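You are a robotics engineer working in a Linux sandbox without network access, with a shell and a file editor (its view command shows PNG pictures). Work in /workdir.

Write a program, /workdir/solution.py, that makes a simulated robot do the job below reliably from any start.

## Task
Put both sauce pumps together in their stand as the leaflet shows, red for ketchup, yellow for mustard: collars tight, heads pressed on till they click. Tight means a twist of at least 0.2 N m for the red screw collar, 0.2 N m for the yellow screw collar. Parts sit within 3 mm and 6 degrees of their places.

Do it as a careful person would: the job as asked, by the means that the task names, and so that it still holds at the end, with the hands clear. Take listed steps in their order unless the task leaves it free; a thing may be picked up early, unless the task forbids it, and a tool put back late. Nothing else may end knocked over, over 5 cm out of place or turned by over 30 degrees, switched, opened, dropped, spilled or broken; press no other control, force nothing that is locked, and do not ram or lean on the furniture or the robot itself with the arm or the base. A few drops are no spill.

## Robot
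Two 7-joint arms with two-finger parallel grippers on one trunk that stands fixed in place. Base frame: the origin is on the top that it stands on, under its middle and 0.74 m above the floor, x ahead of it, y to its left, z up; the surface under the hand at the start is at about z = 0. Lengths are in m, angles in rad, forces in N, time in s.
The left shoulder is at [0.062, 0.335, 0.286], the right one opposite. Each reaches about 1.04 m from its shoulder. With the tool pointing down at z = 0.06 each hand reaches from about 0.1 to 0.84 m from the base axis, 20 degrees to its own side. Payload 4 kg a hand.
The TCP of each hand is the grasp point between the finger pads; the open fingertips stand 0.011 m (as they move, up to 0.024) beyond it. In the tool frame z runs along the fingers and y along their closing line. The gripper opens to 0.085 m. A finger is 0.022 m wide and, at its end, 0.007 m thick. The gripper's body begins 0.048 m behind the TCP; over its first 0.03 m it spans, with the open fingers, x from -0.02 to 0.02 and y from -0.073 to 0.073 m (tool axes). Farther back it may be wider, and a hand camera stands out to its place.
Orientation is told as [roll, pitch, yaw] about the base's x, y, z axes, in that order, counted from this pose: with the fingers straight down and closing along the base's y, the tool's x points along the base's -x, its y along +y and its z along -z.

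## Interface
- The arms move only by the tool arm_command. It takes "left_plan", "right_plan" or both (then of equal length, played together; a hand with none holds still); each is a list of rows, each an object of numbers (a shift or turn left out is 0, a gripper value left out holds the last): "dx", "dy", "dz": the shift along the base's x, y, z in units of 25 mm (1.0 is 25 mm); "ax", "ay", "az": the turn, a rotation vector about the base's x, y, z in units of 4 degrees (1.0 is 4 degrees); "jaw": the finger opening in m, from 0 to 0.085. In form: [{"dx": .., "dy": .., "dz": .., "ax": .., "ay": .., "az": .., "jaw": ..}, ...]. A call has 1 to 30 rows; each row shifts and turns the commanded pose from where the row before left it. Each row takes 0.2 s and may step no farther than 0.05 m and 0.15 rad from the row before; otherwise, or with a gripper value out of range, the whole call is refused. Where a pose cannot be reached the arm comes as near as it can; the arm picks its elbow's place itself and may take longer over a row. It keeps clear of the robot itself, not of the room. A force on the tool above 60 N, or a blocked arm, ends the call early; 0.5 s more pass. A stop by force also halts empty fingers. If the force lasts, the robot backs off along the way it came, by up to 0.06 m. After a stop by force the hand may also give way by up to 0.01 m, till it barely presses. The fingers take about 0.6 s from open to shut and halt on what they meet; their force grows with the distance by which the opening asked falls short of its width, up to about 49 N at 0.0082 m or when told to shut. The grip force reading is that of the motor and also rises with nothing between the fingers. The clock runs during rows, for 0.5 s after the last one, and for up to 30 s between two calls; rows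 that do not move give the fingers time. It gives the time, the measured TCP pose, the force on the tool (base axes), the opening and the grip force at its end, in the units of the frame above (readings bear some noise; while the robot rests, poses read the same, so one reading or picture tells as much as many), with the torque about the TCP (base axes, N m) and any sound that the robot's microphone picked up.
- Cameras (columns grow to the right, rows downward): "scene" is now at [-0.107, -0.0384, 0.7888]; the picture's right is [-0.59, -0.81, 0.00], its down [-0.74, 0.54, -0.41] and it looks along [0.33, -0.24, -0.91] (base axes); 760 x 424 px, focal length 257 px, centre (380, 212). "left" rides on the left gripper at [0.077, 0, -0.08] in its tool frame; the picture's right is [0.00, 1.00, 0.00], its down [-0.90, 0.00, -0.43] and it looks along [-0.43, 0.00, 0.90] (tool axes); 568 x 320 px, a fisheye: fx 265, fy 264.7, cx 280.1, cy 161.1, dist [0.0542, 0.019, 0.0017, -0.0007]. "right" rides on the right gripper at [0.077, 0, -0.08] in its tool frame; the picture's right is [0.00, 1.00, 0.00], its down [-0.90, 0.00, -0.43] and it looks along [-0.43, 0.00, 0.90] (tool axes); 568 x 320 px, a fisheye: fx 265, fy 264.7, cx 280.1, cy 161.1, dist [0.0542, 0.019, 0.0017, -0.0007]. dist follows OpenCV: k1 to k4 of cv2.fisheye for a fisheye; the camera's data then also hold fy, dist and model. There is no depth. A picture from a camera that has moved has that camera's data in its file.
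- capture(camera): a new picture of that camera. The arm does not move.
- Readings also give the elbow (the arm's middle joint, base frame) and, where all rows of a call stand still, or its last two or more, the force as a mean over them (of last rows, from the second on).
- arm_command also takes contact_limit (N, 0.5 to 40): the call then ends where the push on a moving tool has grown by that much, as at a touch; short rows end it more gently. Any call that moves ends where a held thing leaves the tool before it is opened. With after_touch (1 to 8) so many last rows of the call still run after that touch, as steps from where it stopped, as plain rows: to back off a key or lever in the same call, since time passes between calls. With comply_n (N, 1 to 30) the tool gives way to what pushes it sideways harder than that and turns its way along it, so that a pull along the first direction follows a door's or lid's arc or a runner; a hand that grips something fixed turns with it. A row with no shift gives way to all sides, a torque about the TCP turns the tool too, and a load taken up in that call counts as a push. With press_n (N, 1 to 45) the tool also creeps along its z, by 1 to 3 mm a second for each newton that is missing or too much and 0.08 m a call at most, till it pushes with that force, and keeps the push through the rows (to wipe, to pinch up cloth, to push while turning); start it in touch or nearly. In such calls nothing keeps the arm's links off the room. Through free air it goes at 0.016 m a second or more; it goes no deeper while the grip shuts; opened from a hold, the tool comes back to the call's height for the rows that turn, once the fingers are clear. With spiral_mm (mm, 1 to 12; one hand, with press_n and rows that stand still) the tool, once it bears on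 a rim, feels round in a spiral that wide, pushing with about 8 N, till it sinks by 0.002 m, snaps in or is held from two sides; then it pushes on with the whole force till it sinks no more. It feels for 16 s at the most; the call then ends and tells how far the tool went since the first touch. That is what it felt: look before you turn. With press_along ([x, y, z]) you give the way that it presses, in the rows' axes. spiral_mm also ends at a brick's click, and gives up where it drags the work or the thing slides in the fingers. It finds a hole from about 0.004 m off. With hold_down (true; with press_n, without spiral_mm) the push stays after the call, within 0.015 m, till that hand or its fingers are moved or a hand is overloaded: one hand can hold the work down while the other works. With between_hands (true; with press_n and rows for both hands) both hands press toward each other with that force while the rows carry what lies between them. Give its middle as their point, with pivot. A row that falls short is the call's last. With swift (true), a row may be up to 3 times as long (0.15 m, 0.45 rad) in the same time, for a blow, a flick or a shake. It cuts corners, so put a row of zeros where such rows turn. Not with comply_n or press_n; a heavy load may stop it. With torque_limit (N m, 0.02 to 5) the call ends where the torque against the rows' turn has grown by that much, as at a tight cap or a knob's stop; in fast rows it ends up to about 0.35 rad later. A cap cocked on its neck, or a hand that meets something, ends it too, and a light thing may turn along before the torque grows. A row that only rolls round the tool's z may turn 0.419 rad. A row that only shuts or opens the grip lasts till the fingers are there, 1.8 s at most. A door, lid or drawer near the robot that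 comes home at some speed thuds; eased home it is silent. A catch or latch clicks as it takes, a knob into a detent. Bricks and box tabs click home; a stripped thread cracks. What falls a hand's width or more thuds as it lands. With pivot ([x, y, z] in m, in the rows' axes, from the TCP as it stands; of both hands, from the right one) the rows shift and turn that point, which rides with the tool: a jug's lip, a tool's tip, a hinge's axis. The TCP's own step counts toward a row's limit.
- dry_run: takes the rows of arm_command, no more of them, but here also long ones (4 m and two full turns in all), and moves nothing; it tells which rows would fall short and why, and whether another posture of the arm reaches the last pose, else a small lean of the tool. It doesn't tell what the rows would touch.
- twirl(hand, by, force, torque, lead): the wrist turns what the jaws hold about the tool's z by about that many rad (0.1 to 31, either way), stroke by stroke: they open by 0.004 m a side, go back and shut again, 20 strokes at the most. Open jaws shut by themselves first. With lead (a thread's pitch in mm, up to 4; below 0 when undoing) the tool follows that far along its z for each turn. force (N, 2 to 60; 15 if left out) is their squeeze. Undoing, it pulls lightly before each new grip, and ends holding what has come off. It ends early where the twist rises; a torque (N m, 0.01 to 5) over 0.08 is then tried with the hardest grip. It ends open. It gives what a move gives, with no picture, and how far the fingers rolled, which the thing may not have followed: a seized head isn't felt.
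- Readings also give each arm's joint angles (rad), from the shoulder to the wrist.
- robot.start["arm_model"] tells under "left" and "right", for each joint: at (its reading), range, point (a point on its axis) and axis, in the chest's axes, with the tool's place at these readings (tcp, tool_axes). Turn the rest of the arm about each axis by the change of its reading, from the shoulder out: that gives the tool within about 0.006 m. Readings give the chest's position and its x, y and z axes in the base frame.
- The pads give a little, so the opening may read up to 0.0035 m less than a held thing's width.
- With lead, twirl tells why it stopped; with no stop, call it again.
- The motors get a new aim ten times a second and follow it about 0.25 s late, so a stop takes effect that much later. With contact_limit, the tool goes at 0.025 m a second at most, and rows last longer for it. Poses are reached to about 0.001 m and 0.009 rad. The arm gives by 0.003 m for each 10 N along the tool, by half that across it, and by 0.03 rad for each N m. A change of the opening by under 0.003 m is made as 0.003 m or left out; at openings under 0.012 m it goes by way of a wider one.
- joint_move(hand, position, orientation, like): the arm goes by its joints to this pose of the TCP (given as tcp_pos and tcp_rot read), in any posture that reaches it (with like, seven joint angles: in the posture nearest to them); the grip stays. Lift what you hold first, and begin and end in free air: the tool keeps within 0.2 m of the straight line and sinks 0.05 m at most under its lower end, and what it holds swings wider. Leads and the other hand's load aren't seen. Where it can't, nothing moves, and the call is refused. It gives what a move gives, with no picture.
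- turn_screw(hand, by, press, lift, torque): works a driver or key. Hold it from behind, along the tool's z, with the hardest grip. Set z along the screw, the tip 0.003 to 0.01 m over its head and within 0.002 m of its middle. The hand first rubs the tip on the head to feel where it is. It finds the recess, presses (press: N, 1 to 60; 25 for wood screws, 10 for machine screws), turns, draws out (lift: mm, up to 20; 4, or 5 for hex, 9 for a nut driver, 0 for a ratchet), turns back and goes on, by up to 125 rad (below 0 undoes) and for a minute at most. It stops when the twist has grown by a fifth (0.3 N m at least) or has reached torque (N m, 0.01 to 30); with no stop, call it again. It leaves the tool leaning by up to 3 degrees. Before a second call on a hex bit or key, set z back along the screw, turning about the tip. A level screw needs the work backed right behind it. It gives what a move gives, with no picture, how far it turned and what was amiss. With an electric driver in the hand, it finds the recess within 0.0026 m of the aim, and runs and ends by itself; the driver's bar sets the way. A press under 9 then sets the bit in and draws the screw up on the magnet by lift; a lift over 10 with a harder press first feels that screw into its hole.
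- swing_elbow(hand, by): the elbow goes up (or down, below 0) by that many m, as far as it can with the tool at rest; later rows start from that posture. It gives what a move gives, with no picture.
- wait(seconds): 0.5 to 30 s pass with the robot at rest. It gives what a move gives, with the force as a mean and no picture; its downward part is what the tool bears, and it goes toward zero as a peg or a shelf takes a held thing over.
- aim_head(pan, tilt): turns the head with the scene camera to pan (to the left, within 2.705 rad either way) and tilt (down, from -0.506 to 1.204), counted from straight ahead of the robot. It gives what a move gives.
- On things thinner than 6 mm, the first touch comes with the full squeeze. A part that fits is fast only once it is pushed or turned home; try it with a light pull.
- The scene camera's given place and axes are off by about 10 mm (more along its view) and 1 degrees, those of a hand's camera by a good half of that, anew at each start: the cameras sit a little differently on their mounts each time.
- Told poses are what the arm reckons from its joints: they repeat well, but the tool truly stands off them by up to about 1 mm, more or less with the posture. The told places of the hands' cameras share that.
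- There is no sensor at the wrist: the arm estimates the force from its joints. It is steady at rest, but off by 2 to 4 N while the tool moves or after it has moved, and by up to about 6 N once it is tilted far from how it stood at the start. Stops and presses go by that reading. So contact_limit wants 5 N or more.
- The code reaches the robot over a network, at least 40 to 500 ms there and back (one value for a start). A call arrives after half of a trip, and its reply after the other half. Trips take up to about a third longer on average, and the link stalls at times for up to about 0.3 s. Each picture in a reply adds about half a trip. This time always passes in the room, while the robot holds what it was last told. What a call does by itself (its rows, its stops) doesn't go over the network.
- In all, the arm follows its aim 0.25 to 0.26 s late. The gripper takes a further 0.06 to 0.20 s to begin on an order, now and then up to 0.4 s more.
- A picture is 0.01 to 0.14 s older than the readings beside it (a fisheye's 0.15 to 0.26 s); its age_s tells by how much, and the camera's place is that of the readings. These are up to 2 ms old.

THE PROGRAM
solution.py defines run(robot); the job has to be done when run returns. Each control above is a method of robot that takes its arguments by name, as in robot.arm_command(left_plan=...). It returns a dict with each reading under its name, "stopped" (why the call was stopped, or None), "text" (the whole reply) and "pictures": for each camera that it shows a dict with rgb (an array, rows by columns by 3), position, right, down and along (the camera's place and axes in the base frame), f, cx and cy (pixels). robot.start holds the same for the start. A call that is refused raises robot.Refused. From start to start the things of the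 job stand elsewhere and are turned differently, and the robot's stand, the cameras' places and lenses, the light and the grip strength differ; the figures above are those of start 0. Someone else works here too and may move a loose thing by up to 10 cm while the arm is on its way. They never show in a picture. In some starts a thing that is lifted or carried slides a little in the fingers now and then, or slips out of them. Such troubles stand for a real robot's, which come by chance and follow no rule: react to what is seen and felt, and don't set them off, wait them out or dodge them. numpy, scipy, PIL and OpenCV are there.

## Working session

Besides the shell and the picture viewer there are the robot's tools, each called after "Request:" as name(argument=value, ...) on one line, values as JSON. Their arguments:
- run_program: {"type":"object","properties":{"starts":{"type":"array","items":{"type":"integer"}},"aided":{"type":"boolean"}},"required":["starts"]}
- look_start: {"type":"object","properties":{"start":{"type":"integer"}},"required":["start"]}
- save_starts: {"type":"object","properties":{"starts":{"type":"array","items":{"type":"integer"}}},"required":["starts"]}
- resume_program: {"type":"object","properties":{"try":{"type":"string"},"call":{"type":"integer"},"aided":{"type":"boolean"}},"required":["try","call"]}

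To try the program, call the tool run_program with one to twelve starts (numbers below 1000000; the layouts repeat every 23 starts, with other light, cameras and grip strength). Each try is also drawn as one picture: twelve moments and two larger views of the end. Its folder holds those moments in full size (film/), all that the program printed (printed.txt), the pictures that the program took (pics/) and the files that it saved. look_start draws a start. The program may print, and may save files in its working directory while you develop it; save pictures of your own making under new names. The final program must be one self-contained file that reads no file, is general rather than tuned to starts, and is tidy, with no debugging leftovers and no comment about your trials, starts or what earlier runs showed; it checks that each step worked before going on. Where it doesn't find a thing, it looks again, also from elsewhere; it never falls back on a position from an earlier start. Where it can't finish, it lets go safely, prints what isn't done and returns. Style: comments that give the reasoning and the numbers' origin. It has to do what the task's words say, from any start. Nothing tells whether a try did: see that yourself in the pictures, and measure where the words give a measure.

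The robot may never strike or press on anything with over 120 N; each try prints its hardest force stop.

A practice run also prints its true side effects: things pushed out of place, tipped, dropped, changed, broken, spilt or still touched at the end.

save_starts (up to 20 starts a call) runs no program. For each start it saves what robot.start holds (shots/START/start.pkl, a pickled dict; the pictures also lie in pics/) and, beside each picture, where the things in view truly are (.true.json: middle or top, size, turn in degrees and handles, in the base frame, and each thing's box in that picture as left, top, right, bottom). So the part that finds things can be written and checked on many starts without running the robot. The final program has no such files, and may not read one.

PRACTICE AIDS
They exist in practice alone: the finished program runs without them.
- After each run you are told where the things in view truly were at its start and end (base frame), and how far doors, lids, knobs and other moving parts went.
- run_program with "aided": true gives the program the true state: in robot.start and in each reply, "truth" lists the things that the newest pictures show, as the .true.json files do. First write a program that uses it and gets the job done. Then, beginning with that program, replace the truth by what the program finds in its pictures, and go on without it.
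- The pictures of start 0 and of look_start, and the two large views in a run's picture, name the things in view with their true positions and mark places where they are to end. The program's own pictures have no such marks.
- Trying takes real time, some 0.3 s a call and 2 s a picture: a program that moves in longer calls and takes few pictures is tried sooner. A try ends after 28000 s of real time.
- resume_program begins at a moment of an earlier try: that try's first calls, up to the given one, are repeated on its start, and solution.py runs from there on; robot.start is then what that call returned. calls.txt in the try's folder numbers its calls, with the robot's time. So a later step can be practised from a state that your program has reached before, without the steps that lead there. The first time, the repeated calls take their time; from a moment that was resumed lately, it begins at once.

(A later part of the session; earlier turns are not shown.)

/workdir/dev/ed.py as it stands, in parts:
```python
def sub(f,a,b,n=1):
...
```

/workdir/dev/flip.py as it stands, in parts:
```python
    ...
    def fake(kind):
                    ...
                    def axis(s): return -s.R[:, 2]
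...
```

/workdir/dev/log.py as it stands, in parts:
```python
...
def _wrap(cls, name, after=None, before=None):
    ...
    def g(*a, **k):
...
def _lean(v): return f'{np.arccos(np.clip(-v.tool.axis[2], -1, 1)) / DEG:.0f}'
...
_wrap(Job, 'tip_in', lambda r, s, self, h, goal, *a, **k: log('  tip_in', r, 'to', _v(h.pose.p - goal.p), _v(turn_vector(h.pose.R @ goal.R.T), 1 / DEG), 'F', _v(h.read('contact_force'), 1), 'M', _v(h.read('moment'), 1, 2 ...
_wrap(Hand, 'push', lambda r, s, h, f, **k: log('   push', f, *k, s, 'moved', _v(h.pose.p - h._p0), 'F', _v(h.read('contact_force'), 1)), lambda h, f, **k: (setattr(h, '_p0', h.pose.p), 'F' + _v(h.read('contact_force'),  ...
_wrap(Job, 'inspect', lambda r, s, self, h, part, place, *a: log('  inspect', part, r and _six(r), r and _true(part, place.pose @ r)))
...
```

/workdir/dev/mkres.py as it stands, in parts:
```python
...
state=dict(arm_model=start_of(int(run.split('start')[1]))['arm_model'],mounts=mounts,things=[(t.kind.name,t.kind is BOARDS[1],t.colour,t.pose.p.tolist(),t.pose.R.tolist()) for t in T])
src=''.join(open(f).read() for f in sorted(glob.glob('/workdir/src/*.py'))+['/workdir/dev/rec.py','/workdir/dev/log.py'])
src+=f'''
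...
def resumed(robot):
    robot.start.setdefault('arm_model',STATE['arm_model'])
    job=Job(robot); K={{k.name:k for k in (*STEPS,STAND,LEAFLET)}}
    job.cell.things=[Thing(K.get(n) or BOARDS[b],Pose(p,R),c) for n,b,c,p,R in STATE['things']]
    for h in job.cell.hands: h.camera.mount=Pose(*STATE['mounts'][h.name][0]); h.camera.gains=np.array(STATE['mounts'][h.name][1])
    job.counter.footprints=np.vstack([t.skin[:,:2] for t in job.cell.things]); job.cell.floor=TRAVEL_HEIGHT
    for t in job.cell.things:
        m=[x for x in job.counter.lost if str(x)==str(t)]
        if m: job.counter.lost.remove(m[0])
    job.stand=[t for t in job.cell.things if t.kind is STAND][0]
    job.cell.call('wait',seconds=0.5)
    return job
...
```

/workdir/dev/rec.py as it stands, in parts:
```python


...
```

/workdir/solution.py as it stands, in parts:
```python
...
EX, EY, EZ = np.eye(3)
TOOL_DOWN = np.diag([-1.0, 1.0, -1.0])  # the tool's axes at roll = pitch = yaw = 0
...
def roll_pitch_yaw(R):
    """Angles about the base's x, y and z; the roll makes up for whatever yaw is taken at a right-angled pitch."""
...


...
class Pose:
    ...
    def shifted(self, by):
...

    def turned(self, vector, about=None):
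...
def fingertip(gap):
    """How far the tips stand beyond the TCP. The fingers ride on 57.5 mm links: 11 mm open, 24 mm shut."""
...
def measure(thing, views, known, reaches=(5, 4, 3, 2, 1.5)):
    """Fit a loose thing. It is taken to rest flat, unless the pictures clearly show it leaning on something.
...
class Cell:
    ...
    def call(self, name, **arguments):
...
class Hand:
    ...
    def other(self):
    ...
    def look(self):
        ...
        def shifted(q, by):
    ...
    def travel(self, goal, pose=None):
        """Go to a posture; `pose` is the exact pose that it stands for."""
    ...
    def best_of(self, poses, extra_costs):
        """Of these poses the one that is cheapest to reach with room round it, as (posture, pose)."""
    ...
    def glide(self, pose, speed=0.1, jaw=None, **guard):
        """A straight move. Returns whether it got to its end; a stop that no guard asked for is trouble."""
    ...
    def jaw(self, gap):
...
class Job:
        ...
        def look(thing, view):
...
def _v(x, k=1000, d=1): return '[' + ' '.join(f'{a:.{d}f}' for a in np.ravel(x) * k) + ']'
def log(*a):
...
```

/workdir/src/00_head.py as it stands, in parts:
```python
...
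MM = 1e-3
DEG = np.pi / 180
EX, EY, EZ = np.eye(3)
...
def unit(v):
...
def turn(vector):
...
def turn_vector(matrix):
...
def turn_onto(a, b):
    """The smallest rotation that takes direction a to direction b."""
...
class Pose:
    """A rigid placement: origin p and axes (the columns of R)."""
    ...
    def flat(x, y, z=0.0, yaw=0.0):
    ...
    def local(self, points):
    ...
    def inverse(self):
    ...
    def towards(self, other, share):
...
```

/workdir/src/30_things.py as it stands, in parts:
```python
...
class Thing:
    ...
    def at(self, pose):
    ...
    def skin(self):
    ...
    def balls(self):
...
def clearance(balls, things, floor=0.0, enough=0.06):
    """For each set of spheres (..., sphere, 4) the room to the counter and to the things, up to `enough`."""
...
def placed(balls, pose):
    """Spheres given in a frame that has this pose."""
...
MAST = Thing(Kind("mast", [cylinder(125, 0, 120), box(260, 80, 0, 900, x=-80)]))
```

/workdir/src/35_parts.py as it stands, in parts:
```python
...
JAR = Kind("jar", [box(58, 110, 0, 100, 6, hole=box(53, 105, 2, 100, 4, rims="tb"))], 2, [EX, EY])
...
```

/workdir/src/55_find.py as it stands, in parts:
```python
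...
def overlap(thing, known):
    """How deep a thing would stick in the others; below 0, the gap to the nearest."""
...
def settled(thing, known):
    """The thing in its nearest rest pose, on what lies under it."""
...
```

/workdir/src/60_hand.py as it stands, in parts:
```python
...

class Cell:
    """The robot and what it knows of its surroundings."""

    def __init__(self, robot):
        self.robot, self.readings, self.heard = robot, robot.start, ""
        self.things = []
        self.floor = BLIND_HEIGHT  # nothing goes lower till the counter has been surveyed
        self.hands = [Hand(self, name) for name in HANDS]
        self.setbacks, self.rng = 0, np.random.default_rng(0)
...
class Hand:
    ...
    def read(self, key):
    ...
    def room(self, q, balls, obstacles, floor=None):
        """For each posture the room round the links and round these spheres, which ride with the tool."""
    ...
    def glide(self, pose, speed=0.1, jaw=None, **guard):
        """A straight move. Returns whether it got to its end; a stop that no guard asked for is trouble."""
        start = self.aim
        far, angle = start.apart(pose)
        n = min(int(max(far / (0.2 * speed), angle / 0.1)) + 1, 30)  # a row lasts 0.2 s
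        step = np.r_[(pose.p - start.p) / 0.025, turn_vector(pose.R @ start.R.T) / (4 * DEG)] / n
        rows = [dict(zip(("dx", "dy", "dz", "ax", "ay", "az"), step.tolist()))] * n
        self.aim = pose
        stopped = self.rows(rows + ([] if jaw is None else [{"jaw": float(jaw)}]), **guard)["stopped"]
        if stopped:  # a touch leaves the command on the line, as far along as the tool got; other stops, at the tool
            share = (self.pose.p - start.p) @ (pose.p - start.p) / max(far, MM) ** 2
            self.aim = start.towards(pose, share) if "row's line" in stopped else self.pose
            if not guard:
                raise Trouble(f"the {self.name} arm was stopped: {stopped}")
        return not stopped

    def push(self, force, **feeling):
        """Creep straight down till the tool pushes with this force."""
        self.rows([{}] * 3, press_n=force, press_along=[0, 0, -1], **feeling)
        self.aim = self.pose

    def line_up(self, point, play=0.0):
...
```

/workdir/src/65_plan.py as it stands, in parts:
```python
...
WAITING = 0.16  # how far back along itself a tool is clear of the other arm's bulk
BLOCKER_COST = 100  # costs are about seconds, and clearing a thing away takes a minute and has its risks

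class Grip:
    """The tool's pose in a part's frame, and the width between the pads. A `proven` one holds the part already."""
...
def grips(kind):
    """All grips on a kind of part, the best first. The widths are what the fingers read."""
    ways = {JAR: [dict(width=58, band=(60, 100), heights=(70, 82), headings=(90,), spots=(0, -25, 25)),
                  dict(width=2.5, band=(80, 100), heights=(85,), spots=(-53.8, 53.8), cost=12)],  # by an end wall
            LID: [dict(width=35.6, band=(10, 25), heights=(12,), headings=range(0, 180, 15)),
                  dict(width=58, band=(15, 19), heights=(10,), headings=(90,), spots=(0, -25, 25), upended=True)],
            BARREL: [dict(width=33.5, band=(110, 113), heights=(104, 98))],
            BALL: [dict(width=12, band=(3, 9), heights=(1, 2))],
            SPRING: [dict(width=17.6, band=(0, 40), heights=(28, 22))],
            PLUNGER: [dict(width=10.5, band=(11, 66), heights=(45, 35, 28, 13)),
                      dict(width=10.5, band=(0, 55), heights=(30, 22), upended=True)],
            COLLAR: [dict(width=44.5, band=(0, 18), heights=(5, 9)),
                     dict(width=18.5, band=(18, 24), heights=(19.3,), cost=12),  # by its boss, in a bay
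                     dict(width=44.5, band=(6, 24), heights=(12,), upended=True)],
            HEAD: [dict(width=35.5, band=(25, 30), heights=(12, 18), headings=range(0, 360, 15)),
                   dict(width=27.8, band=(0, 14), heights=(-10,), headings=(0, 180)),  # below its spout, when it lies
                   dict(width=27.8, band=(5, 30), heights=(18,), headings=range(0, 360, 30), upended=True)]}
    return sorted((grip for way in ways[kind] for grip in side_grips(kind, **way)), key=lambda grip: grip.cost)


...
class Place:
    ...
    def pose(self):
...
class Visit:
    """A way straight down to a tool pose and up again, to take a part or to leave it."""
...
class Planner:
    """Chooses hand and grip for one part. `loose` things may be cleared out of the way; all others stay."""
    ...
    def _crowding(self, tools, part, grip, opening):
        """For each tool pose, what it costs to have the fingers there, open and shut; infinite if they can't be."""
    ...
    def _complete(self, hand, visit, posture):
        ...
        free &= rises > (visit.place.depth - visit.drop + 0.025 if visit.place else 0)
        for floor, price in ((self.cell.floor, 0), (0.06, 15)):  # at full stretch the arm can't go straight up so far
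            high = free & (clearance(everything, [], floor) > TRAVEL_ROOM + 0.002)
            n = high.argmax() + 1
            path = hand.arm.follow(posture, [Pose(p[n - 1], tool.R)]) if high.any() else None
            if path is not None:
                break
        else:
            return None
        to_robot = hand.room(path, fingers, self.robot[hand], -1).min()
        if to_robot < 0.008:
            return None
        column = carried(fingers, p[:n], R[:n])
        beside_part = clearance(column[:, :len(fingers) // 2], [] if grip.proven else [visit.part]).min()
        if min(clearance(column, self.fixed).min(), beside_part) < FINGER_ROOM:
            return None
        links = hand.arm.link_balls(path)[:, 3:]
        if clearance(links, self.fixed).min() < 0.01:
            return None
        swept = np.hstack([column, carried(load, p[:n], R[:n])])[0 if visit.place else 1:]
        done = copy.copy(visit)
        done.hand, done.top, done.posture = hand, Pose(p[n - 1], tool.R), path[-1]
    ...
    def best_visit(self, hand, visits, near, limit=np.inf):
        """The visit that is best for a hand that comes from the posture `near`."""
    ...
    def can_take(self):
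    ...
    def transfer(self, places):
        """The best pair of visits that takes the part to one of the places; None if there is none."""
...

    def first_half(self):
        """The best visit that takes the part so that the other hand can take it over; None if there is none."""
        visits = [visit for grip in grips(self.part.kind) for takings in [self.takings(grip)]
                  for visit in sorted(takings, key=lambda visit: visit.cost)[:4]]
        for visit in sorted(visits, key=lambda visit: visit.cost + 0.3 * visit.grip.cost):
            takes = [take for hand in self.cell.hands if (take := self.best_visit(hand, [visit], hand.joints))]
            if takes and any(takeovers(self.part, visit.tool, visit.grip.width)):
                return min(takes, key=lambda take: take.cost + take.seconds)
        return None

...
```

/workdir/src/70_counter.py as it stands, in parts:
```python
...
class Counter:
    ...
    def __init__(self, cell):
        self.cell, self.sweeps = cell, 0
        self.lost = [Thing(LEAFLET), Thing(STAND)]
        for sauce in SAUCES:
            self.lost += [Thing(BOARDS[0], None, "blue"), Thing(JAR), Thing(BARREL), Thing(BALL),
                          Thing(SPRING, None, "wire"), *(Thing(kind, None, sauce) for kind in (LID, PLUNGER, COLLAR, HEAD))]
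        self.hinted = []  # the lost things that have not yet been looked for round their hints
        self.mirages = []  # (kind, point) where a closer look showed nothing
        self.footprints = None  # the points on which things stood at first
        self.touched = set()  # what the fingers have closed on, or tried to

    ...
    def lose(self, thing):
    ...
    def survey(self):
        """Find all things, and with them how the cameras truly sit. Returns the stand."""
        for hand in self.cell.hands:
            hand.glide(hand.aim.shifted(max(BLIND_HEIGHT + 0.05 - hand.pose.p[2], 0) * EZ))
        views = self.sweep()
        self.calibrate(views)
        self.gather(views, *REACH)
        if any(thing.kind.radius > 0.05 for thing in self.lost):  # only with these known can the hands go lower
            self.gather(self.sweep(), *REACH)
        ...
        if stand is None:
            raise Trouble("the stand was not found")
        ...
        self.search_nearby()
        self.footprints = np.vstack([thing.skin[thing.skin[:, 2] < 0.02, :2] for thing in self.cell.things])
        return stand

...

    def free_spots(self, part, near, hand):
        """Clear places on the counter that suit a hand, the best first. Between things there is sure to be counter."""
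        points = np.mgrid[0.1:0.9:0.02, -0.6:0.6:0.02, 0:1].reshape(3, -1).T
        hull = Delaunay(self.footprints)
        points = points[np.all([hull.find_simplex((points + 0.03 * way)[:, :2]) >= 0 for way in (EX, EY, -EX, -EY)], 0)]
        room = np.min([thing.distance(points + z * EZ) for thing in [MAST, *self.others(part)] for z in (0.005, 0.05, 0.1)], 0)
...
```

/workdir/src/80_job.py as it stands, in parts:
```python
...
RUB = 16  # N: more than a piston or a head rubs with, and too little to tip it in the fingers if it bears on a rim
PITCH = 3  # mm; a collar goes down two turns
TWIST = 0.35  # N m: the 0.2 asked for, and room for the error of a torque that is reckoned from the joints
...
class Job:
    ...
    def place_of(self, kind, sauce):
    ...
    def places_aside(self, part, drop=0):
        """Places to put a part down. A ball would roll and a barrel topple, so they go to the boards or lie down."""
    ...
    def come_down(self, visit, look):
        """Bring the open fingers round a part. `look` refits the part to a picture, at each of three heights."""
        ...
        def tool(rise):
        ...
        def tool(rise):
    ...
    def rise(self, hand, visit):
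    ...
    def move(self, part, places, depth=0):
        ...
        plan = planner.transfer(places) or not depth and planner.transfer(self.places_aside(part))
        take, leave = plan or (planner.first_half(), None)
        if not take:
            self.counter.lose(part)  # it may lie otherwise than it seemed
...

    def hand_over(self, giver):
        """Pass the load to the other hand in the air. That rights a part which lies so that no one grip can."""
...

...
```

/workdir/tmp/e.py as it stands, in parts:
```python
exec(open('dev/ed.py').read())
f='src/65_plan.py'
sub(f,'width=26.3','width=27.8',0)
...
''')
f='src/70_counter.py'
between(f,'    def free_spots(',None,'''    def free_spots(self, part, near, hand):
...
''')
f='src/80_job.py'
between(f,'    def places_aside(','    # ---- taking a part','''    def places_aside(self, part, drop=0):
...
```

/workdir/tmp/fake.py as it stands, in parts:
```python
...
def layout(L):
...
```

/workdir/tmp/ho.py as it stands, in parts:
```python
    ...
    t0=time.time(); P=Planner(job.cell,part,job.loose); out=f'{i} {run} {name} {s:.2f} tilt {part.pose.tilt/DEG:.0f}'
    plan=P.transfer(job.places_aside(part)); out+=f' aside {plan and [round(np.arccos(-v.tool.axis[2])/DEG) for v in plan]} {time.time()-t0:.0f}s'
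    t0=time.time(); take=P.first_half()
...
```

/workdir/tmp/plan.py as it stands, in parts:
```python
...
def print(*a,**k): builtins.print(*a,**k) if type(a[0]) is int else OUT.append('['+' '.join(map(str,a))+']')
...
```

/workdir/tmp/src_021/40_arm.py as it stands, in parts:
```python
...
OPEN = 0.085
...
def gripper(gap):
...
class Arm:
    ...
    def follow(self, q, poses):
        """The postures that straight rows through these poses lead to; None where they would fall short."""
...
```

View /workdir/tmp/a.png

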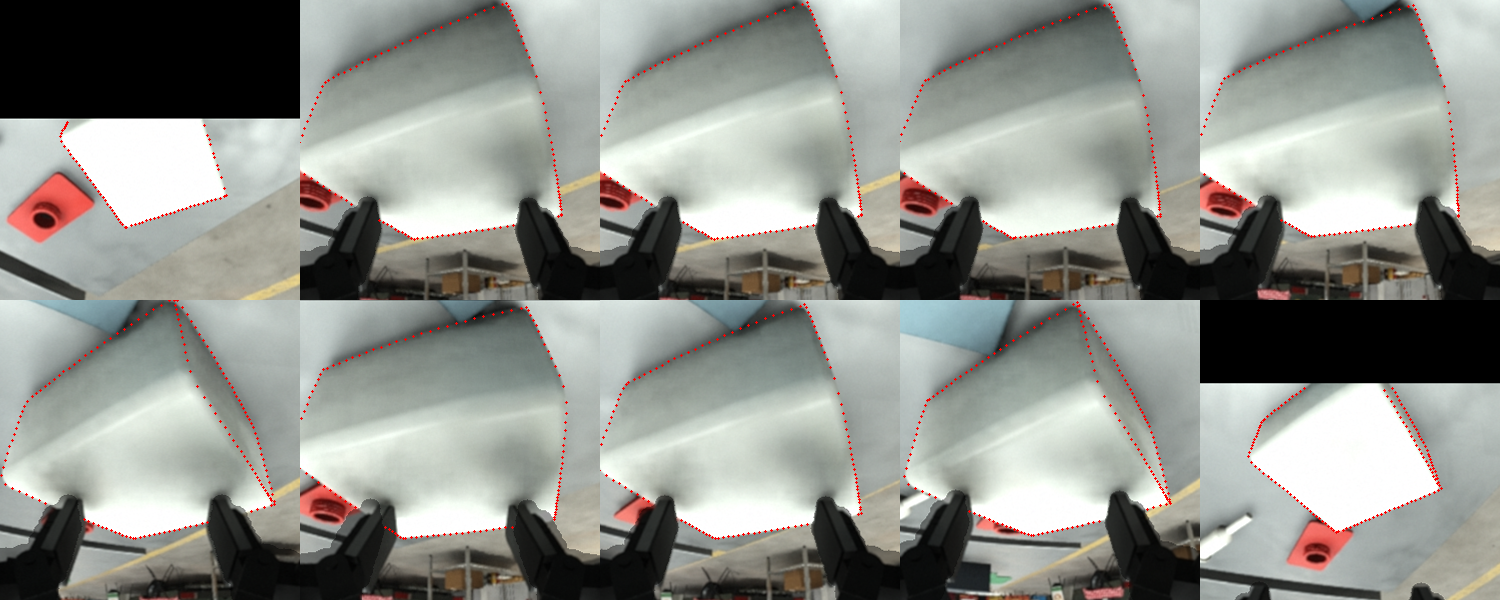

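```bash
cd /workdir; cat dev/par.sh; sed -n 60,155p src/50_fit.py; cat > tmp/j3.py <<'E'
exec(open('/workdir/tmp/fake.py').read())
print([(round(np.arccos(-g.tool.axis[2])/DEG),np.round(g.tool.p/MM).tolist(),round(g.cost)) for g in grips(JAR) if g.width<.01 and g.tool.p[1]>0])
def toppled(job,jar,rng,way):
    for k in range(50):
        yaw=jar.pose.yaw+rng.normal(0,20*DEG)+way*np.pi
        P=Pose.flat(*jar.pose.p[:2],0,yaw)@Pose((0.08+rng.normal(0,.015+.001*k),rng.normal(0,.02+.001*k),0))
        t=jar.at(P@Pose(R=turn(np.pi*EZ))@JAR.rests[1])
        if overlap(t,[o for o in [MAST,*(h.base for h in job.cell.hands),*job.cell.things] if o is not jar])<-0.001: return t.pose
if __name__=='__main__':
  for L in eval(sys.argv[1]):
    job=layout(L); rng=np.random.default_rng(L); out=[]
    for jar in [t for t in job.cell.things if t.kind is JAR]:
        p0=jar.pose
        for way in (0,1):
            P=toppled(job,jar,rng,way)
            if P is None: continue
            jar.pose=P; t0=time.time(); pl=Planner(job.cell,jar,job.loose)
            a=pl.transfer([job.place_of(JAR,'red')]); b=a or pl.transfer(job.places_aside(jar)); c=b or pl.first_half()
            h=min(job.cell.hands,key=lambda h:np.linalg.norm(h.arm.shoulder-jar.middle)); r=(jar.middle-h.arm.shoulder)*[1,1,0]
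            out.append(f"{np.linalg.norm(r):.2f}/{np.arccos(-unit(r)@P.axis)/DEG:3.0f} {'direct' if a else 'aside ' if b else 'hand  ' if c else '------'}{len(b[0].blockers) if b else ' '} {time.time()-t0:2.0f}s")
            jar.pose=p0
    print(L,' | '.join(out),flush=True)
E
time dev/par.sh tmp/j3.py "list(range(23))"
```

```text
#!/bin/bash
# usage: par.sh script  -> runs layouts split over two processes
export OMP_NUM_THREADS=1 OPENBLAS_NUM_THREADS=1
A=${2:-"range(23)"}
timeout 570 python3 $1 "list($A)[0::2]" > tmp/o1 2>&1 & timeout 570 python3 $1 "list($A)[1::2]" > tmp/o2 2>&1; wait; cat tmp/o1 tmp/o2 | sort -n -s -k1,1
    profile = (left + right) / 2
    fall = profile[:, 2:-4] - profile[:, 4:-2]  # inside less outside, a pixel apart
    strength = np.linalg.norm(fall, axis=2) / np.sqrt(3)
    allowed = has_colour(profile[:, :-6], colour)
    if colour in CHROMA:
        # A coloured outline is where the colour ends; shadows beside it have none.
        strength = np.where(inner[:, None], strength, (fall @ CHROMA[colour]).clip(0) + 0.25 * strength)
        allowed &= has_colour(profile[:, 6:], colour) | (inner < 2)[:, None]
    else:
        # The light comes from above, so the top of a thin wall is brighter than what lies beside it.
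        allowed &= (fall.sum(2) > 0) | ~(lit | (colour == "wire"))[:, None]
    before, middle, after = strength[:, :-2], strength[:, 1:-1], strength[:, 2:]
    offsets = offsets[4:-4]
    merit = np.sqrt(middle) * np.exp(-(1.3 * offsets / reach) ** 2)
    merit *= (middle > before) & (middle >= after) & allowed[:, 1:-1]
    best = np.arange(len(pixels)), merit.argmax(1)
    before, middle, after = before[best], middle[best], after[best]
    sideways = np.linalg.norm((left - right)[:, 4:-4][best], axis=1) / np.sqrt(12)
    clarity = ((middle - 2.5) / 5).clip(0, 1) * (1.5 - 2 * sideways / (middle + 1e-6)).clip(0, 1) * (merit[best] > 0)
    return offsets[best[1]] + (0.25 * (before - after) / (before - 2 * middle + after - 1e-6)).clip(-0.3, 0.3), clarity


def match(thing, view, others, reach):
    """Edge points, how their picture offsets change as they shift, the offsets found, and their clarity."""
    found = [(np.zeros((0, 3)), np.zeros((0, 3)), np.zeros(0), np.zeros(0))]
    for piece in filter(view.faces, [thing, *thing.marks]):
        points, pixels, across, lit, inner = visible_edges(piece, view, others if piece is thing else [thing, *others])
        if len(points):
            moves = view.project(points[:, None] + 1e-5 * np.eye(3)) - pixels[:, None]
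            found.append((points, (moves * across[:, None]).sum(2) / 1e-5,
                          *find_edges(view, piece.colour, pixels, across, lit, inner, reach)))
    return map(np.concatenate, zip(*found))


def support(thing, views, others=(), leeway=0.0007):
    """The share of a thing's visible edges that the pictures bear out, and the number of those edge points.

    An edge may lie off by a pixel or so and the `leeway`; the shapes are good to about 0.7 mm.
    """
    found = total = 0.0
    for view in views:
        slack = 0.8 + leeway / view.pixel_size(thing.middle)
        _, _, offsets, clarity = match(thing, view, others, max(2, round(slack)))
        found, total = found + (clarity * np.exp(-(offsets / slack) ** 4)).sum(), total + len(offsets)
    return found / (total + 1), total


def spread(xy=0.0, z=0.0, tilt=0.0, yaw=0.0):
    """How far a pose may be off, in mm and degrees, as shifts and turns."""
    return np.array([xy * MM, xy * MM, z * MM, tilt * DEG, tilt * DEG, yaw * DEG]) + 1e-7


VIEW_SPREAD = spread(0.3, 0.3, 0.06, 0.06)  # a told pose is off by up to 1 mm, by posture


def fit(groups, views, others=(), reaches=(4, 2.5, 1.5, 1.5), mounts=None):
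    """Gauss-Newton on edge offsets. Moves each group of things, given as (things, spread[, frame]), as one body.

    With `mounts` (camera: spread) the cameras' mounts are fitted as well.
    """
    mounts = mounts or {}
    spreads = np.concatenate([group[1] for group in groups] + [VIEW_SPREAD] * len(views) + list(mounts.values()))
    blocks = np.arange(len(spreads)).reshape(-1, 6)
    moved = np.zeros(len(spreads))
    everything = [thing for group in groups for thing in group[0]] + list(others)
    for reach in reaches:
        normal, right = np.diag(spreads ** -2.0), -moved * spreads ** -2.0
        frames = [group[2] if len(group) > 2 else Pose(group[0][0].middle) for group in groups]
        for (g, group), (v, view) in itertools.product(enumerate(groups), enumerate(views)):
            for thing in group[0]:
                rest = [other for other in everything if other is not thing]
                points, gradient, offsets, clarity = match(thing, view, rest, reach)
                if not len(points):
                    continue
                by_thing, by_camera = (np.hstack([gradient @ f.R, np.cross(points - f.p, gradient) @ f.R])
                                       for f in (frames[g], view.pose))
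                columns, parts = [g, len(groups) + v], [by_thing, -by_camera]
                if view.camera in mounts:
                    columns.append(len(groups) + len(views) + list(mounts).index(view.camera))
                    parts.append(-by_camera)
                jacobian, index = np.hstack(parts), blocks[columns].ravel()
                jitter = moved[blocks[len(groups) + v]]
                weight = clarity / (1 + ((offsets + by_camera @ jitter) / (0.3 * reach)) ** 2)
                weight /= 1 + weight.sum() / 25  # the points of one edge err alike, so many tell little more than few
                weight *= (thing.colour != "wire") * 1.5 + 0.5  # an edge is good to 0.7 px, a coil's to twice that
                normal[np.ix_(index, index)] += jacobian.T @ (weight[:, None] * jacobian)
                right[index] += jacobian.T @ (weight * (offsets + by_camera @ jitter))
        step = spreads * np.linalg.solve(normal * np.outer(spreads, spreads), right * spreads)
        moved += step
        for group, frame, block in zip(groups, frames, step[blocks]):
            for thing in group[0]:
                thing.pose = thing.pose.turned(frame.R @ block[3:], frame.p).shifted(frame.R @ block[:3])
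        for camera, block in zip(mounts, step[blocks[len(groups) + len(views):]]):
            camera.mount = camera.mount @ Pose(block[:3], turn(block[3:]))
            for view in views:
                view.pose = view.told @ view.camera.mount
[(0, [0.0, 54.0, 110.0], 17), (15, [1.0, 54.0, 112.0], 20), (15, [-1.0, 54.0, 112.0], 20), (15, [-2.0, 54.0, 112.0], 20), (15, [2.0, 54.0, 112.0], 20), (15, [-6.0, 54.0, 112.0], 21), (15, [6.0, 54.0, 112.0], 21), (15, [-9.0, 54.0, 112.0], 21), (15, [9.0, 54.0, 112.0], 21), (30, [-5.0, 54.0, 112.0], 23), (30, [5.0, 54.0, 112.0], 23), (30, [-8.0, 54.0, 112.0], 24), (30, [8.0, 54.0, 112.0], 24), (30, [-12.0, 54.0, 112.0], 25), (30, [12.0, 54.0, 112.0], 25), (30, [-15.0, 54.0, 112.0], 26), (30, [15.0, 54.0, 112.0], 26), (45, [-10.0, 54.0, 110.0], 27), (45, [10.0, 54.0, 110.0], 27), (45, [-13.0, 54.0, 110.0], 29), (45, [13.0, 54.0, 110.0], 29), (45, [-17.0, 54.0, 110.0], 30), (45, [17.0, 54.0, 110.0], 30), (60, [-14.0, 54.0, 107.0], 31), (60, [14.0, 54.0, 107.0], 31)]
0 0.19/130 direct0  3s | 0.17/ 98 direct0  2s | 0.98/154 ------   0s | 0.90/ 35 direct0  1s
[(0, [0.0, 54.0, 110.0], 17), (15, [1.0, 54.0, 112.0], 20), (15, [-1.0, 54.0, 112.0], 20), (15, [-2.0, 54.0, 112.0], 20), (15, [2.0, 54.0, 112.0], 20), (15, [-6.0, 54.0, 112.0], 21), (15, [6.0, 54.0, 112.0], 21), (15, [-9.0, 54.0, 112.0], 21), (15, [9.0, 54.0, 112.0], 21), (30, [-5.0, 54.0, 112.0], 23), (30, [5.0, 54.0, 112.0], 23), (30, [-8.0, 54.0, 112.0], 24), (30, [8.0, 54.0, 112.0], 24), (30, [-12.0, 54.0, 112.0], 25), (30, [12.0, 54.0, 112.0], 25), (30, [-15.0, 54.0, 112.0], 26), (30, [15.0, 54.0, 112.0], 26), (45, [-10.0, 54.0, 110.0], 27), (45, [10.0, 54.0, 110.0], 27), (45, [-13.0, 54.0, 110.0], 29), (45, [13.0, 54.0, 110.0], 29), (45, [-17.0, 54.0, 110.0], 30), (45, [17.0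, 54.0, 110.0], 30), (60, [-14.0, 54.0, 107.0], 31), (60, [14.0, 54.0, 107.0], 31)]
1 0.80/108 ------   0s | 0.83/125 ------   0s | 0.18/ 72 direct0  4s | 0.20/ 89 direct0  8s
2 0.22/141 direct0  1s | 0.21/127 ------  23s | 0.76/119 ------   0s | 0.76/117 ------   0s
3 0.31/169 direct0  2s | 0.25/107 direct0  2s | 0.50/101 direct0  2s | 0.51/144 aside 0  1s
4 0.78/  8 direct0  1s | 0.89/152 ------   0s | 0.15/ 49 direct0  1s | 0.21/130 direct0  1s
5 0.17/ 42 direct0  1s | 0.31/157 aside 1  0s | 0.82/162 ------   0s | 0.68/  0 direct0  1s
6 0.13/ 46 direct0  1s | 0.29/174 direct1  1s | 0.80/151 ------   0s | 0.63/ 18 direct0  1s
7 0.26/ 89 ------  23s | 0.34/111 direct0  1s | 0.65/ 32 direct0  1s | 0.76/137 ------   0s
8 1.03/146 ------   0s | 0.94/ 65 ------   2s | 0.14/ 96 direct0  1s | 0.15/113 direct0  2s
9 0.14/ 62 direct0  3s | 0.19/132 direct0  1s | 0.57/  7 direct0  1s | 0.70/132 ------   0s
10 0.73/ 75 direct0  2s | 0.80/142 ------   0s | 0.32/  8 aside 0  5s | 0.20/ 11 ------   3s
11 0.15/ 77 direct0  1s | 0.21/160 direct0  2s | 0.68/ 74 direct0  2s | 0.70/100 ------   0s
12 0.16/ 10 ------   7s | 0.37/173 aside 0  3s | 0.19/152 direct0  6s | 0.12/ 77 direct0  6s
13 0.13/ 49 direct1  1s | 0.92/151 ------   0s | 0.86/ 16 direct0  3s
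14 0.25/  1 ------  12s | 0.31/174 direct0  2s | 0.50/ 25 direct1  4s | 0.67/139 ------   0s
15 0.14/ 83 direct0  2s | 0.22/112 direct0  2s | 0.75/161 ------   0s | 0.62/ 23 direct0  1s
16 0.14/100 direct0  1s | 0.20/135 direct0  8s | 0.74/145 ------   0s | 0.64/ 86 direct0  1s
17 0.38/ 90 direct0  2s | 0.39/ 87 direct0  2s | 0.63/ 57 direct0  1s | 0.80/163 ------   0s
18 0.69/  5 direct1  6s | 0.86/162 ------   0s | 0.33/132 direct0  1s | 0.37/135 direct0  2s
19 0.47/154 aside 0  1s | 0.35/ 63 direct0  4s | 0.70/ 93 aside 0  2s | 0.62/ 67 direct0  2s
20 0.33/123 direct0  1s | 0.27/ 98 ------  23s | 0.97/ 68 ------   0s | 1.10/127 ------   0s
21 0.49/104 direct0  1s | 0.42/ 81 direct0  1s | 0.72/ 21 direct0  1s | 0.85/176 ------   0s
22 0.16/108 direct0  3s | 0.17/150 direct0  3s | 0.77/ 59 direct0  2s | 0.81/122 ------   0s
real	2m30.334s
user	3m55.266s
sys	0m1.167s
```

```bash
cd /workdir && cat > tmp/e1.py <<'E'
def run(robot):
    job=resumed(robot); cell=job.cell; hand=cell.hands[1]; hand.other.parked=True
    jar=[t for t in cell.things if t.kind is JAR and t.pose.lies][0]
    def tell(s):
        v=hand.look()
        c=[t['centre'] for t in _TRUTH['now'] if 'sauce jar' in t['name'] and t['centre'][0]>.6][0]
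        t,sh,n=max((measure(jar.at(jar.pose.turned(a*DEG*EZ,jar.middle).shifted(c-jar.middle)),[v],[]) for a in range(-64,65,4)),key=lambda o:o[1]); jar.pose=t.pose
        log(s,'tcp',_v(hand.pose.p),_v(roll_pitch_yaw(hand.pose.R@TOOL_DOWN),1/DEG),'F',_v(hand.read('contact_force'),1),'M',_v(hand.read('moment'),1,2),c,f'{np.arctan2(t.pose.axis[1],t.pose.axis[0])/DEG:.1f} {sh:.2f}')
    gap=.07; hand.jaw(gap)
    for lean,runs in ((40,((-50,10,.012,20),(50,10,.012,20),(-50,10,.008,24),(50,16,.012,20),(-50,7,.012,30))),(65,((-50,10,.012,20),(50,10,.015,30)))):
        tip=jar.middle+0.029*EZ
        R=turn(25*DEG*EZ)@turn(-lean*DEG*EY)@TOOL_DOWN
        corner=np.array([0.011*-np.sign(R[2,0]),0,fingertip(gap)])
        P=Pose(tip-R@corner,R)
        hand.travel(*hand.best_of([P.shifted(.14*EZ)],np.zeros(1)))
        tell('over')
        hand.glide(P.shifted(.01*EZ),.05); hand.glide(P.shifted(-.005*EZ),.01,contact_limit=7); tell('touch')
        for angle,force,r,n in runs:
            ph=np.linspace(0,2*np.pi*round(n/10),n+1); d=np.diff(np.c_[r*np.cos(ph),r*np.sin(ph)],axis=0)/.025
            pivot=hand.pose.R@corner
            cell.call('arm_command',right_plan=[dict(dx=a,dy=b,az=angle/4/n) for a,b in d.tolist()],press_n=force,press_along=[0,0,-1],pivot=pivot.tolist())
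            hand.aim=hand.pose; tell(f'turn {angle} {force} {r} {n}')
        hand.glide(hand.aim.shifted(.14*EZ)); tell('end')
E
python dev/mkres.py 023_start171/v047.pkl tmp/e1.py && python -m py_compile solution.py
```

```text
(no output)
```

Request:
resume_program(try="023_start171", call=184, aided=true)

```text
start 171: the program crashed; ended at 369 s after 25 calls; force stops 0; side effects: sauce leaflet is still touched; picture: runs/025_start171/film.png
truly, at the start (base frame, m): sauce jar middle [0.779, -0.167, 0.05], turned 146.0 degrees; red jar lid middle [0.915, -0.384, 0.013], turned -144.0 degrees; pump barrel middle [0.8, -0.344, 0.057], turned -71.0 degrees; pump spring middle [0.521, -0.262, 0.02], turned -85.0 degrees; red plunger middle [0.573, -0.092, 0.039], turned 38.0 degrees; sauce jar middle [0.138, -0.071, 0.05], turned 77.0 degrees; yellow jar lid middle [0.191, 0.271, 0.013], turned 91.0 degrees; pump barrel middle [0.494, -0.075, 0.063], turned -91.0 degrees; valve ball middle [0.321, 0.077, 0.027], turned 133.0 degrees; pump spring middle [0.345, -0.111, 0.02], turned -68.0 degrees; yellow plunger middle [0.381, 0.267, 0.033], turned -74.0 degrees; red screw collar middle [0.665, -0.046, 0.012], turned -23.0 degrees; red pump head middle [0.565, 0.077, 0.015], turned -73.0 degrees; yellow screw collar middle [0.374, -0.029, 0.016], turned -122.0 degrees; yellow pump head middle [0.425, 0.153, 0.015], turned -133.0 degrees; leaflet middle [0.358, -0.32, 0.133], turned 137.0 degrees
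truly, at the end (base frame, m): sauce jar middle [0.826, -0.266, 0.029], turned -113.0 degrees; red jar lid middle [0.915, -0.384, 0.013], turned -144.0 degrees; pump barrel middle [0.822, -0.47, 0.013], turned 176.0 degrees; red plunger middle [0.581, 0.02, 0.033], turned 34.0 degrees; sauce jar middle [0.138, -0.071, 0.05], turned 77.0 degrees; yellow jar lid middle [0.191, 0.271, 0.013], turned 91.0 degrees; pump barrel middle [0.594, -0.212, 0.067], turned -110.0 degrees; valve ball middle [0.321, 0.077, 0.027], turned 133.0 degrees; pump spring middle [0.345, -0.111, 0.02], turned -68.0 degrees; yellow plunger middle [0.381, 0.267, 0.033], turned -74.0 degrees; red screw collar middle [0.665, -0.046, 0.012], turned -23.0 degrees; red pump head middle [0.565, 0.077, 0.015], turned -73.0 degrees; yellow screw collar middle [0.374, -0.029, 0.016], turned -122.0 degrees; yellow pump head middle [0.425, 0.153, 0.015], turned -133.0 degrees; drying board middle [0.646, -0.232, 0.02], turned 132.0 degrees
Traceback (most recent call last):
  File "solution.py", line 2544, in run
    hand.glide(hand.aim.shifted(.14*EZ)); tell('end')
    ~~~~~~~~~~^^^^^^^^^^^^^^^^^^^^^^^^^^
  File "solution.py", line 1292, in glide
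    raise Trouble(f"the {self.name} arm was stopped: {stopped}")
<run_path>.Trouble: the right arm was stopped: stopped in row 1 (right hand): the held thing left the tool; the commanded pose is now the measured one
```

```bash
cd /workdir && cut -c1-250 runs/025_start171/log.txt; tail -5 runs/025_start171/printed.txt
```

```text
326s #5 v0 over tcp [826.4 -262.4 217.9] [-0.2 -40.1 25.3] F [0.2 -2.5 0.9] M [0.13 0.13 0.42] [0.829, -0.261, 0.029] -65.5 0.90
332s #7 v0     arm_command {'contact_limit': 7} STOP  changed by as much as was asked HEARD None [-1.4 -2.4 1.6]
333s #9 v1 touch tcp [825.8 -262.9 77.2] [-0.1 -40.1 25.3] F [-0.3 -1.9 2.6] M [-0.04 0.25 0.40] [0.829, -0.261, 0.029] -65.4 0.84
340s #12 v2 turn -50 10 0.012 20 tcp [826.6 -263.8 76.8] [0.2 -40.5 -24.0] F [-0.3 -2.3 3.5] M [-0.21 0.12 0.45] [0.827, -0.269, 0.029] -113.4 0.77
346s #15 v3 turn 50 10 0.012 20 tcp [826.6 -267.5 76.7] [-0.1 -40.3 26.3] F [-2.1 -2.9 9.9] M [-0.10 0.17 0.32] [0.827, -0.267, 0.029] -67.0 0.83
353s #18 v4 turn -50 10 0.008 24 tcp [826.7 -265.7 77.2] [0.2 -40.6 -23.9] F [-0.7 -3.4 7.3] M [-0.10 0.25 0.36] [0.826, -0.266, 0.029] -112.0 0.77
359s #21 v5 turn 50 16 0.012 20 tcp [827.7 -269.6 77.2] [-0.4 -40.9 26.2] F [-1.1 -4.6 16.0] M [-0.11 0.14 0.15] [0.828, -0.271, 0.029] -63.0 0.84
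367s #24 v6 turn -50 7 0.012 30 tcp [826.6 -262.9 78.5] [0.6 -40.3 -24.2] F [0.1 -1.9 -0.3] M [0.07 0.15 0.42] [0.826, -0.266, 0.029] -113.5 0.74
369s #25 v6     arm_command {} STOP stopped in row 1 (right hand): the held thing left the tool HEARD None [0.9 -1.5 0.9]
369s #25 v6 TROUBLE the right arm was stopped: stopped in row 1 (right hand): the held thing left the tool; the commanded pose is now the measured one
    hand.glide(hand.aim.shifted(.14*EZ)); tell('end')
    ~~~~~~~~~~^^^^^^^^^^^^^^^^^^^^^^^^^^
  File "solution.py", line 1292, in glide
    raise Trouble(f"the {self.name} arm was stopped: {stopped}")
<run_path>.Trouble: the right arm was stopped: stopped in row 1 (right hand): the held thing left the tool; the commanded pose is now the measured one
```

```bash
cd /workdir
cp -r src tmp/src_023 && python - <<'E'
exec(open('dev/ed.py').read())
sub('src/65_plan.py','''BLOCKER_COST = 100''','''DRAGGING = 0.07  # the widest opening with which both fingertips stay on a jar's side, whichever way they are turned
WOBBLE = 0.01  # a dragged jar turns with the fingertips only while it slides too, so it is led in circles of this radius
BLOCKER_COST = 100''')
sub('src/65_plan.py','''spots=(-53.8, 53.8), cost=12)],  # by an end wall''','''spots=(-53.8, 53.8), cost=12),  # by an end wall
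                  dict(width=58, band=(60, 100), heights=(76,), headings=(90,), upended=True)],''')
sub('src/65_plan.py','''    def first_half(self):''','''    def _slid(self, shift, angle=0.0):
        """The motion over the counter that turns the part about its middle, and shifts it."""
        return Pose().turned(angle * EZ, self.part.middle).shifted(shift)

    def _slides(self, on_counter):
        """The shifts, each followed by a turn, for which a lying part has room: (shift, angle, what is in the way)."""
        things = [MAST, *(hand.base for hand in self.cell.hands), *self.fixed, *self.loose]
        now, flat, found = self.part.balls[None], settled(self.part, []).balls, []
        leeway = {thing: min(clearance(now, [thing], -1)[0] - 0.001, 0.004) for thing in things}  # it may touch some

        def struck(balls, motions, room=None):
            swept = np.array([placed(balls, motion) for motion in motions])
            return {thing for thing in things if clearance(swept, [thing], -1).min() < (room or leeway[thing])}

        ways = turn(np.outer(np.arange(0, 360, 30) * DEG, EZ)) @ EX
        for shift in filter(on_counter, [0 * EX, *(far * way for far in (0.03, 0.06, 0.1, 0.16) for way in ways)]):
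            along = struck(now[0], map(self._slid, np.linspace(0, shift, 12))) | struck(flat, [self._slid(shift)], 0.004)
            found += [(shift, 0, along)] * bool(shift.any())
            for way in (-DEG, DEG):
                swept = along
                for angle in range(30, 181, 30):
                    turns = [self._slid(shift, way * (angle - back)) for back in (0, 10, 20)]
                    swept = swept | struck(flat, turns, WOBBLE + 0.004)
                    found.append((shift, way * angle, swept))
        return sorted((slide for slide in found if slide[2] <= set(self.loose)),
                      key=lambda slide: 150 * np.linalg.norm(slide[0]) + 15 * abs(slide[1]) + BLOCKER_COST * len(slide[2]))

    def drag(self, on_counter):
        """How to drag a jar that lies on its broad side toward where a hand can take it, by pressing on its top.

        Returns a visit to its top and the tool's way from there; None if there is none.
        """
        up = self.part.pose.R[:, 0] * np.sign(self.part.pose.R[2, 0])
        top, visits = Pose(self.part.middle + (JAR.solids[0].a + 0.006) * up, turn_onto(EZ, up)), []
        for lean, heading in itertools.product((0, 20, -20, 40, -40, 55, -55, 70), range(0, 360, 30)):
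            tips = top @ Pose(R=turn(heading * DEG * EZ) @ turn(lean * DEG * EY) @ TOOL_DOWN)
            tool = tips @ Pose((-0.011 * np.sign(lean), 0, -fingertip(DRAGGING)))  # on the tips' lower corners
            grip = Grip(self.part.pose.inverse() @ tool, DRAGGING)
            visit = Visit(self.part, grip, tool, DRAGGING, self._crowding([tool], self.part, grip, DRAGGING)[0])
            visits += filter(None, (self.best_visit(hand, [visit], hand.joints) for hand in self.cell.hands))
            if len(visits) > 30:
                break
        visits.sort(key=lambda visit: visit.cost + 0.5 * visit.seconds + 10 * visit.tool.axis[2])
        there, flat = copy.copy(self), settled(self.part, [])
        for shift, angle, blockers in self._slides(on_counter) if visits else ():
            there.part = flat.at(self._slid(shift, angle) @ flat.pose)
            for most in (30, 15) if there.can_take() else ():  # rows of 2 degrees; a wider turn takes several drags
                motions = [self._slid(step) for step in np.linspace(0, shift, int(np.linalg.norm(shift) / 0.008) + 1)]
                motions += [self._slid(shift + WOBBLE * turn(36 * k * DEG * EZ) @ EX, np.sign(angle) * 2 * k * DEG)
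                            for k in range(1, min(round(abs(angle) / DEG / 2), most) + 1)]
                for visit in visits:
                    hand, way = visit.hand, [motion @ visit.tool for motion in motions]
                    ends = [way[-1].shifted(visit.top.p - visit.tool.p)]
                    path = hand.arm.follow(visit.posture, way[::2] + ends) if all(map(hand.arm.spans, way)) else None
                    obstacles = [*self.robot[hand], *self.fixed, *(set(self.loose) - {*blockers, *visit.blockers})]
                    if path is not None and hand.room(path, gripper(DRAGGING), obstacles, 0).min() > 0.012:
                        visit.blockers += blockers
                        return visit, way
        return None

    def first_half(self):''')
sub('src/60_hand.py','''        step = np.r_[(pose.p - start.p) / 0.025, turn_vector(pose.R @ start.R.T) / (4 * DEG)] / n
        rows = [dict(zip(("dx", "dy", "dz", "ax", "ay", "az"), step.tolist()))] * n
''','''        rows = [row(start, start.towards(pose, 1 / n))] * n
''')
sub('src/60_hand.py','''class Cell:''','''def row(start, end):
    """The row of arm_command that leads from one pose to another."""
    step = np.r_[(end.p - start.p) / 0.025, turn_vector(end.R @ start.R.T) / (4 * DEG)]
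    return dict(zip(("dx", "dy", "dz", "ax", "ay", "az"), step.tolist()))


class Cell:''')
sub('src/60_hand.py','''    def push(self, force, **feeling):
        """Creep straight down till the tool pushes with this force."""
        self.rows([{}] * 3, press_n=force, press_along=[0, 0, -1], **feeling)
        self.aim = self.pose
''','''    def push(self, force, rows=({},) * 3, **feeling):
        """Creep straight down till the tool pushes with this force; keep it up through the rows, unless stopped."""
        for k in range(0, len(rows), 30):
            if self.rows(list(rows[k:k + 30]), press_n=force, press_along=[0, 0, -1], **feeling)["stopped"]:
                break
        self.aim = self.pose
''')
sub('src/80_job.py','''        take, leave = plan or (planner.first_half(), None)
''','''        drag = not plan and part.kind is JAR and abs(part.pose.R[2, 0]) > 0.8 and planner.drag(
            lambda shift: self.counter.is_safe(part.middle, shift))
        take, leave = plan or (drag[0] if drag else planner.first_half(), None)
''')
sub('src/80_job.py','''            return None
        self.take(take)
''','''            return None
        if drag:
            self.drag(*drag)
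            return None
        self.take(take)
''')
sub('src/80_job.py','''    def hand_over(self, giver):''','''    def drag(self, visit, way):
        """Slide a part along under the fingertips, which grip it better than the counter does."""
        hand, part = visit.hand, visit.part
        self.come_down(visit, self.watch)
        hand.push(DRAG)
        hand.push(DRAG, list(map(row, way, way[1:])))
        part.pose = hand.pose @ visit.grip.tool.inverse()
        self.counter.lose(part)
        hand.jaw(OPEN)
        self.rise(hand, visit)

    def hand_over(self, giver):''')
sub('src/80_job.py','''PITCH = 3 ''','''DRAG = 12  # N: far above a jar's weight even if the reading is 6 too high, as it may be with a leaning tool
PITCH = 3 ''')
sub('src/70_counter.py','''    def free_spots(self''','''    def is_safe(self, point, shift):
        """Whether a shift keeps a point away from the counter's edges: between things, or else toward them."""
        goal = (point + shift)[:2]
        before, after = cdist([point[:2], goal], self.footprints).mean(1)
        return self.hull.find_simplex(goal) >= 0 or after <= before

    def free_spots(self''')
sub('src/70_counter.py','''        hull = Delaunay(self.footprints)
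''','')
sub('src/70_counter.py','''[hull.find_simplex((points''','''[self.hull.find_simplex((points''')
sub('src/70_counter.py','''        self.footprints = None  # the points on which things stood at first''','''        self.hull = None  # the area between the points on which things stood at first''')
sub('src/70_counter.py','''        self.footprints = np.vstack([thing.skin[thing.skin[:, 2] < 0.02, :2] for thing in self.cell.things])''','''        self.hull = Delaunay(np.vstack([thing.skin[thing.skin[:, 2] < 0.02, :2] for thing in self.cell.things]))''')
sub('src/70_counter.py','''self.footprints).mean(1)''','''self.hull.points).mean(1)''')
sub('tmp/fake.py','job.counter.footprints=np.vstack([t.skin[:,:2] for t in job.cell.things])','job.counter.hull=Delaunay(np.vstack([t.skin[:,:2] for t in job.cell.things]))',0)
sub('dev/mkres.py','job.counter.footprints=np.vstack([t.skin[:,:2] for t in job.cell.things])','job.counter.hull=Delaunay(np.vstack([t.skin[:,:2] for t in job.cell.things]))',0)
sub('dev/log.py',"lambda r, s, h, f, **k: log('   push'","lambda r, s, h, f, *a, **k: log('   push'")
sub('dev/log.py',"lambda h, f, **k: (setattr","lambda h, f, *a, **k: (setattr")
open('dev/log.py','a').write("""_wrap(Job, 'drag', lambda r, s, self, v, way: log('  dragged to', _v(v.part.middle, d=0)), lambda self, v, way: log(' drag', v.hand.name, _v(v.part.middle, d=0), 'mouth', _v(v.part.pose.axis, 1, 2), 'lean', _lean(v), 'by', _v(way[-1](v.tool.local(v.part.middle)) - v.part.middle, d=0), f'{turn_vector(way[-1].R @ way[0].R.T)[2] / DEG:.0f}'))\n""")
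E
cat > tmp/j4.py <<'E'
import sys; ARG=sys.argv[1]; __name__='x'
exec(open('/workdir/tmp/j3.py').read().replace('print([(round','([(round'))
for L in eval(ARG):
    job=layout(L); rng=np.random.default_rng(L); out=[]
    for jar in [t for t in job.cell.things if t.kind is JAR]:
        p0=jar.pose
        for way in (0,1):
            P=toppled(job,jar,rng,way)
            if P is None: continue
            jar.pose=P; t0=time.time(); s=''
            h=min(job.cell.hands,key=lambda h:np.linalg.norm(h.arm.shoulder-jar.middle)); r=(jar.middle-h.arm.shoulder)*[1,1,0]
            for k in range(6):
                pl=Planner(job.cell,jar,job.loose)
                if pl.transfer([job.place_of(JAR,'red')]) or pl.transfer(job.places_aside(jar)): s+='ok'; break
                d=pl.drag(lambda sh:job.counter.is_safe(jar.middle,sh))
                if not d: s+='FAIL'; break
                v,w=d; m=jar.middle; jar.pose=w[-1]@v.grip.tool.inverse()
                s+=f"[{v.hand.name[0]} lean{np.arccos(-v.tool.axis[2].clip(-1,1))/DEG:.0f} {np.linalg.norm(jar.middle-m)*100:.0f}cm {turn_vector(w[-1].R@w[0].R.T)[2]/DEG:.0f} {[str(b) for b in v.blockers] or ''}]"
            if k or s!='ok': print(L,f"{np.linalg.norm(r):.2f}/{np.arccos(-unit(r)@P.axis)/DEG:3.0f}",s,f'{time.time()-t0:.0f}s',flush=True)
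            jar.pose=p0
E
time dev/par.sh tmp/j4.py "list(range(23))"
```

```text
0 0.98/154 FAIL 0s
1 0.80/108 FAIL 0s
1 0.83/125 FAIL 0s
2 0.21/127 FAIL 17s
2 0.76/119 FAIL 0s
2 0.76/117 FAIL 0s
4 0.89/152 FAIL 0s
5 0.82/162 FAIL 0s
6 0.80/151 FAIL 0s
7 0.26/ 89 [l lean0 2cm 30 ]ok 112s
7 0.76/137 FAIL 0s
8 1.03/146 FAIL 0s
8 0.94/ 65 FAIL 2s
9 0.70/132 [r lean0 3cm -30 ]ok 3s
10 0.80/142 FAIL 0s
10 0.20/ 11 [l lean0 10cm 30 ][r lean0 6cm 0 ]ok 105s
11 0.70/100 [r lean0 3cm 0 ]ok 3s
12 0.16/ 10 [r lean0 7cm 60 ]ok 204s
13 0.92/151 FAIL 0s
14 0.25/  1 [r lean0 2cm 30 ]ok 73s
14 0.67/139 [r lean0 4cm -30 ]ok 3s
15 0.75/161 FAIL 0s
16 0.74/145 FAIL 0s
17 0.80/163 FAIL 0s
18 0.86/162 FAIL 0s
21 0.85/176 FAIL 0s
real	9m30.013s
user	12m34.715s
sys	0m1.187s
```

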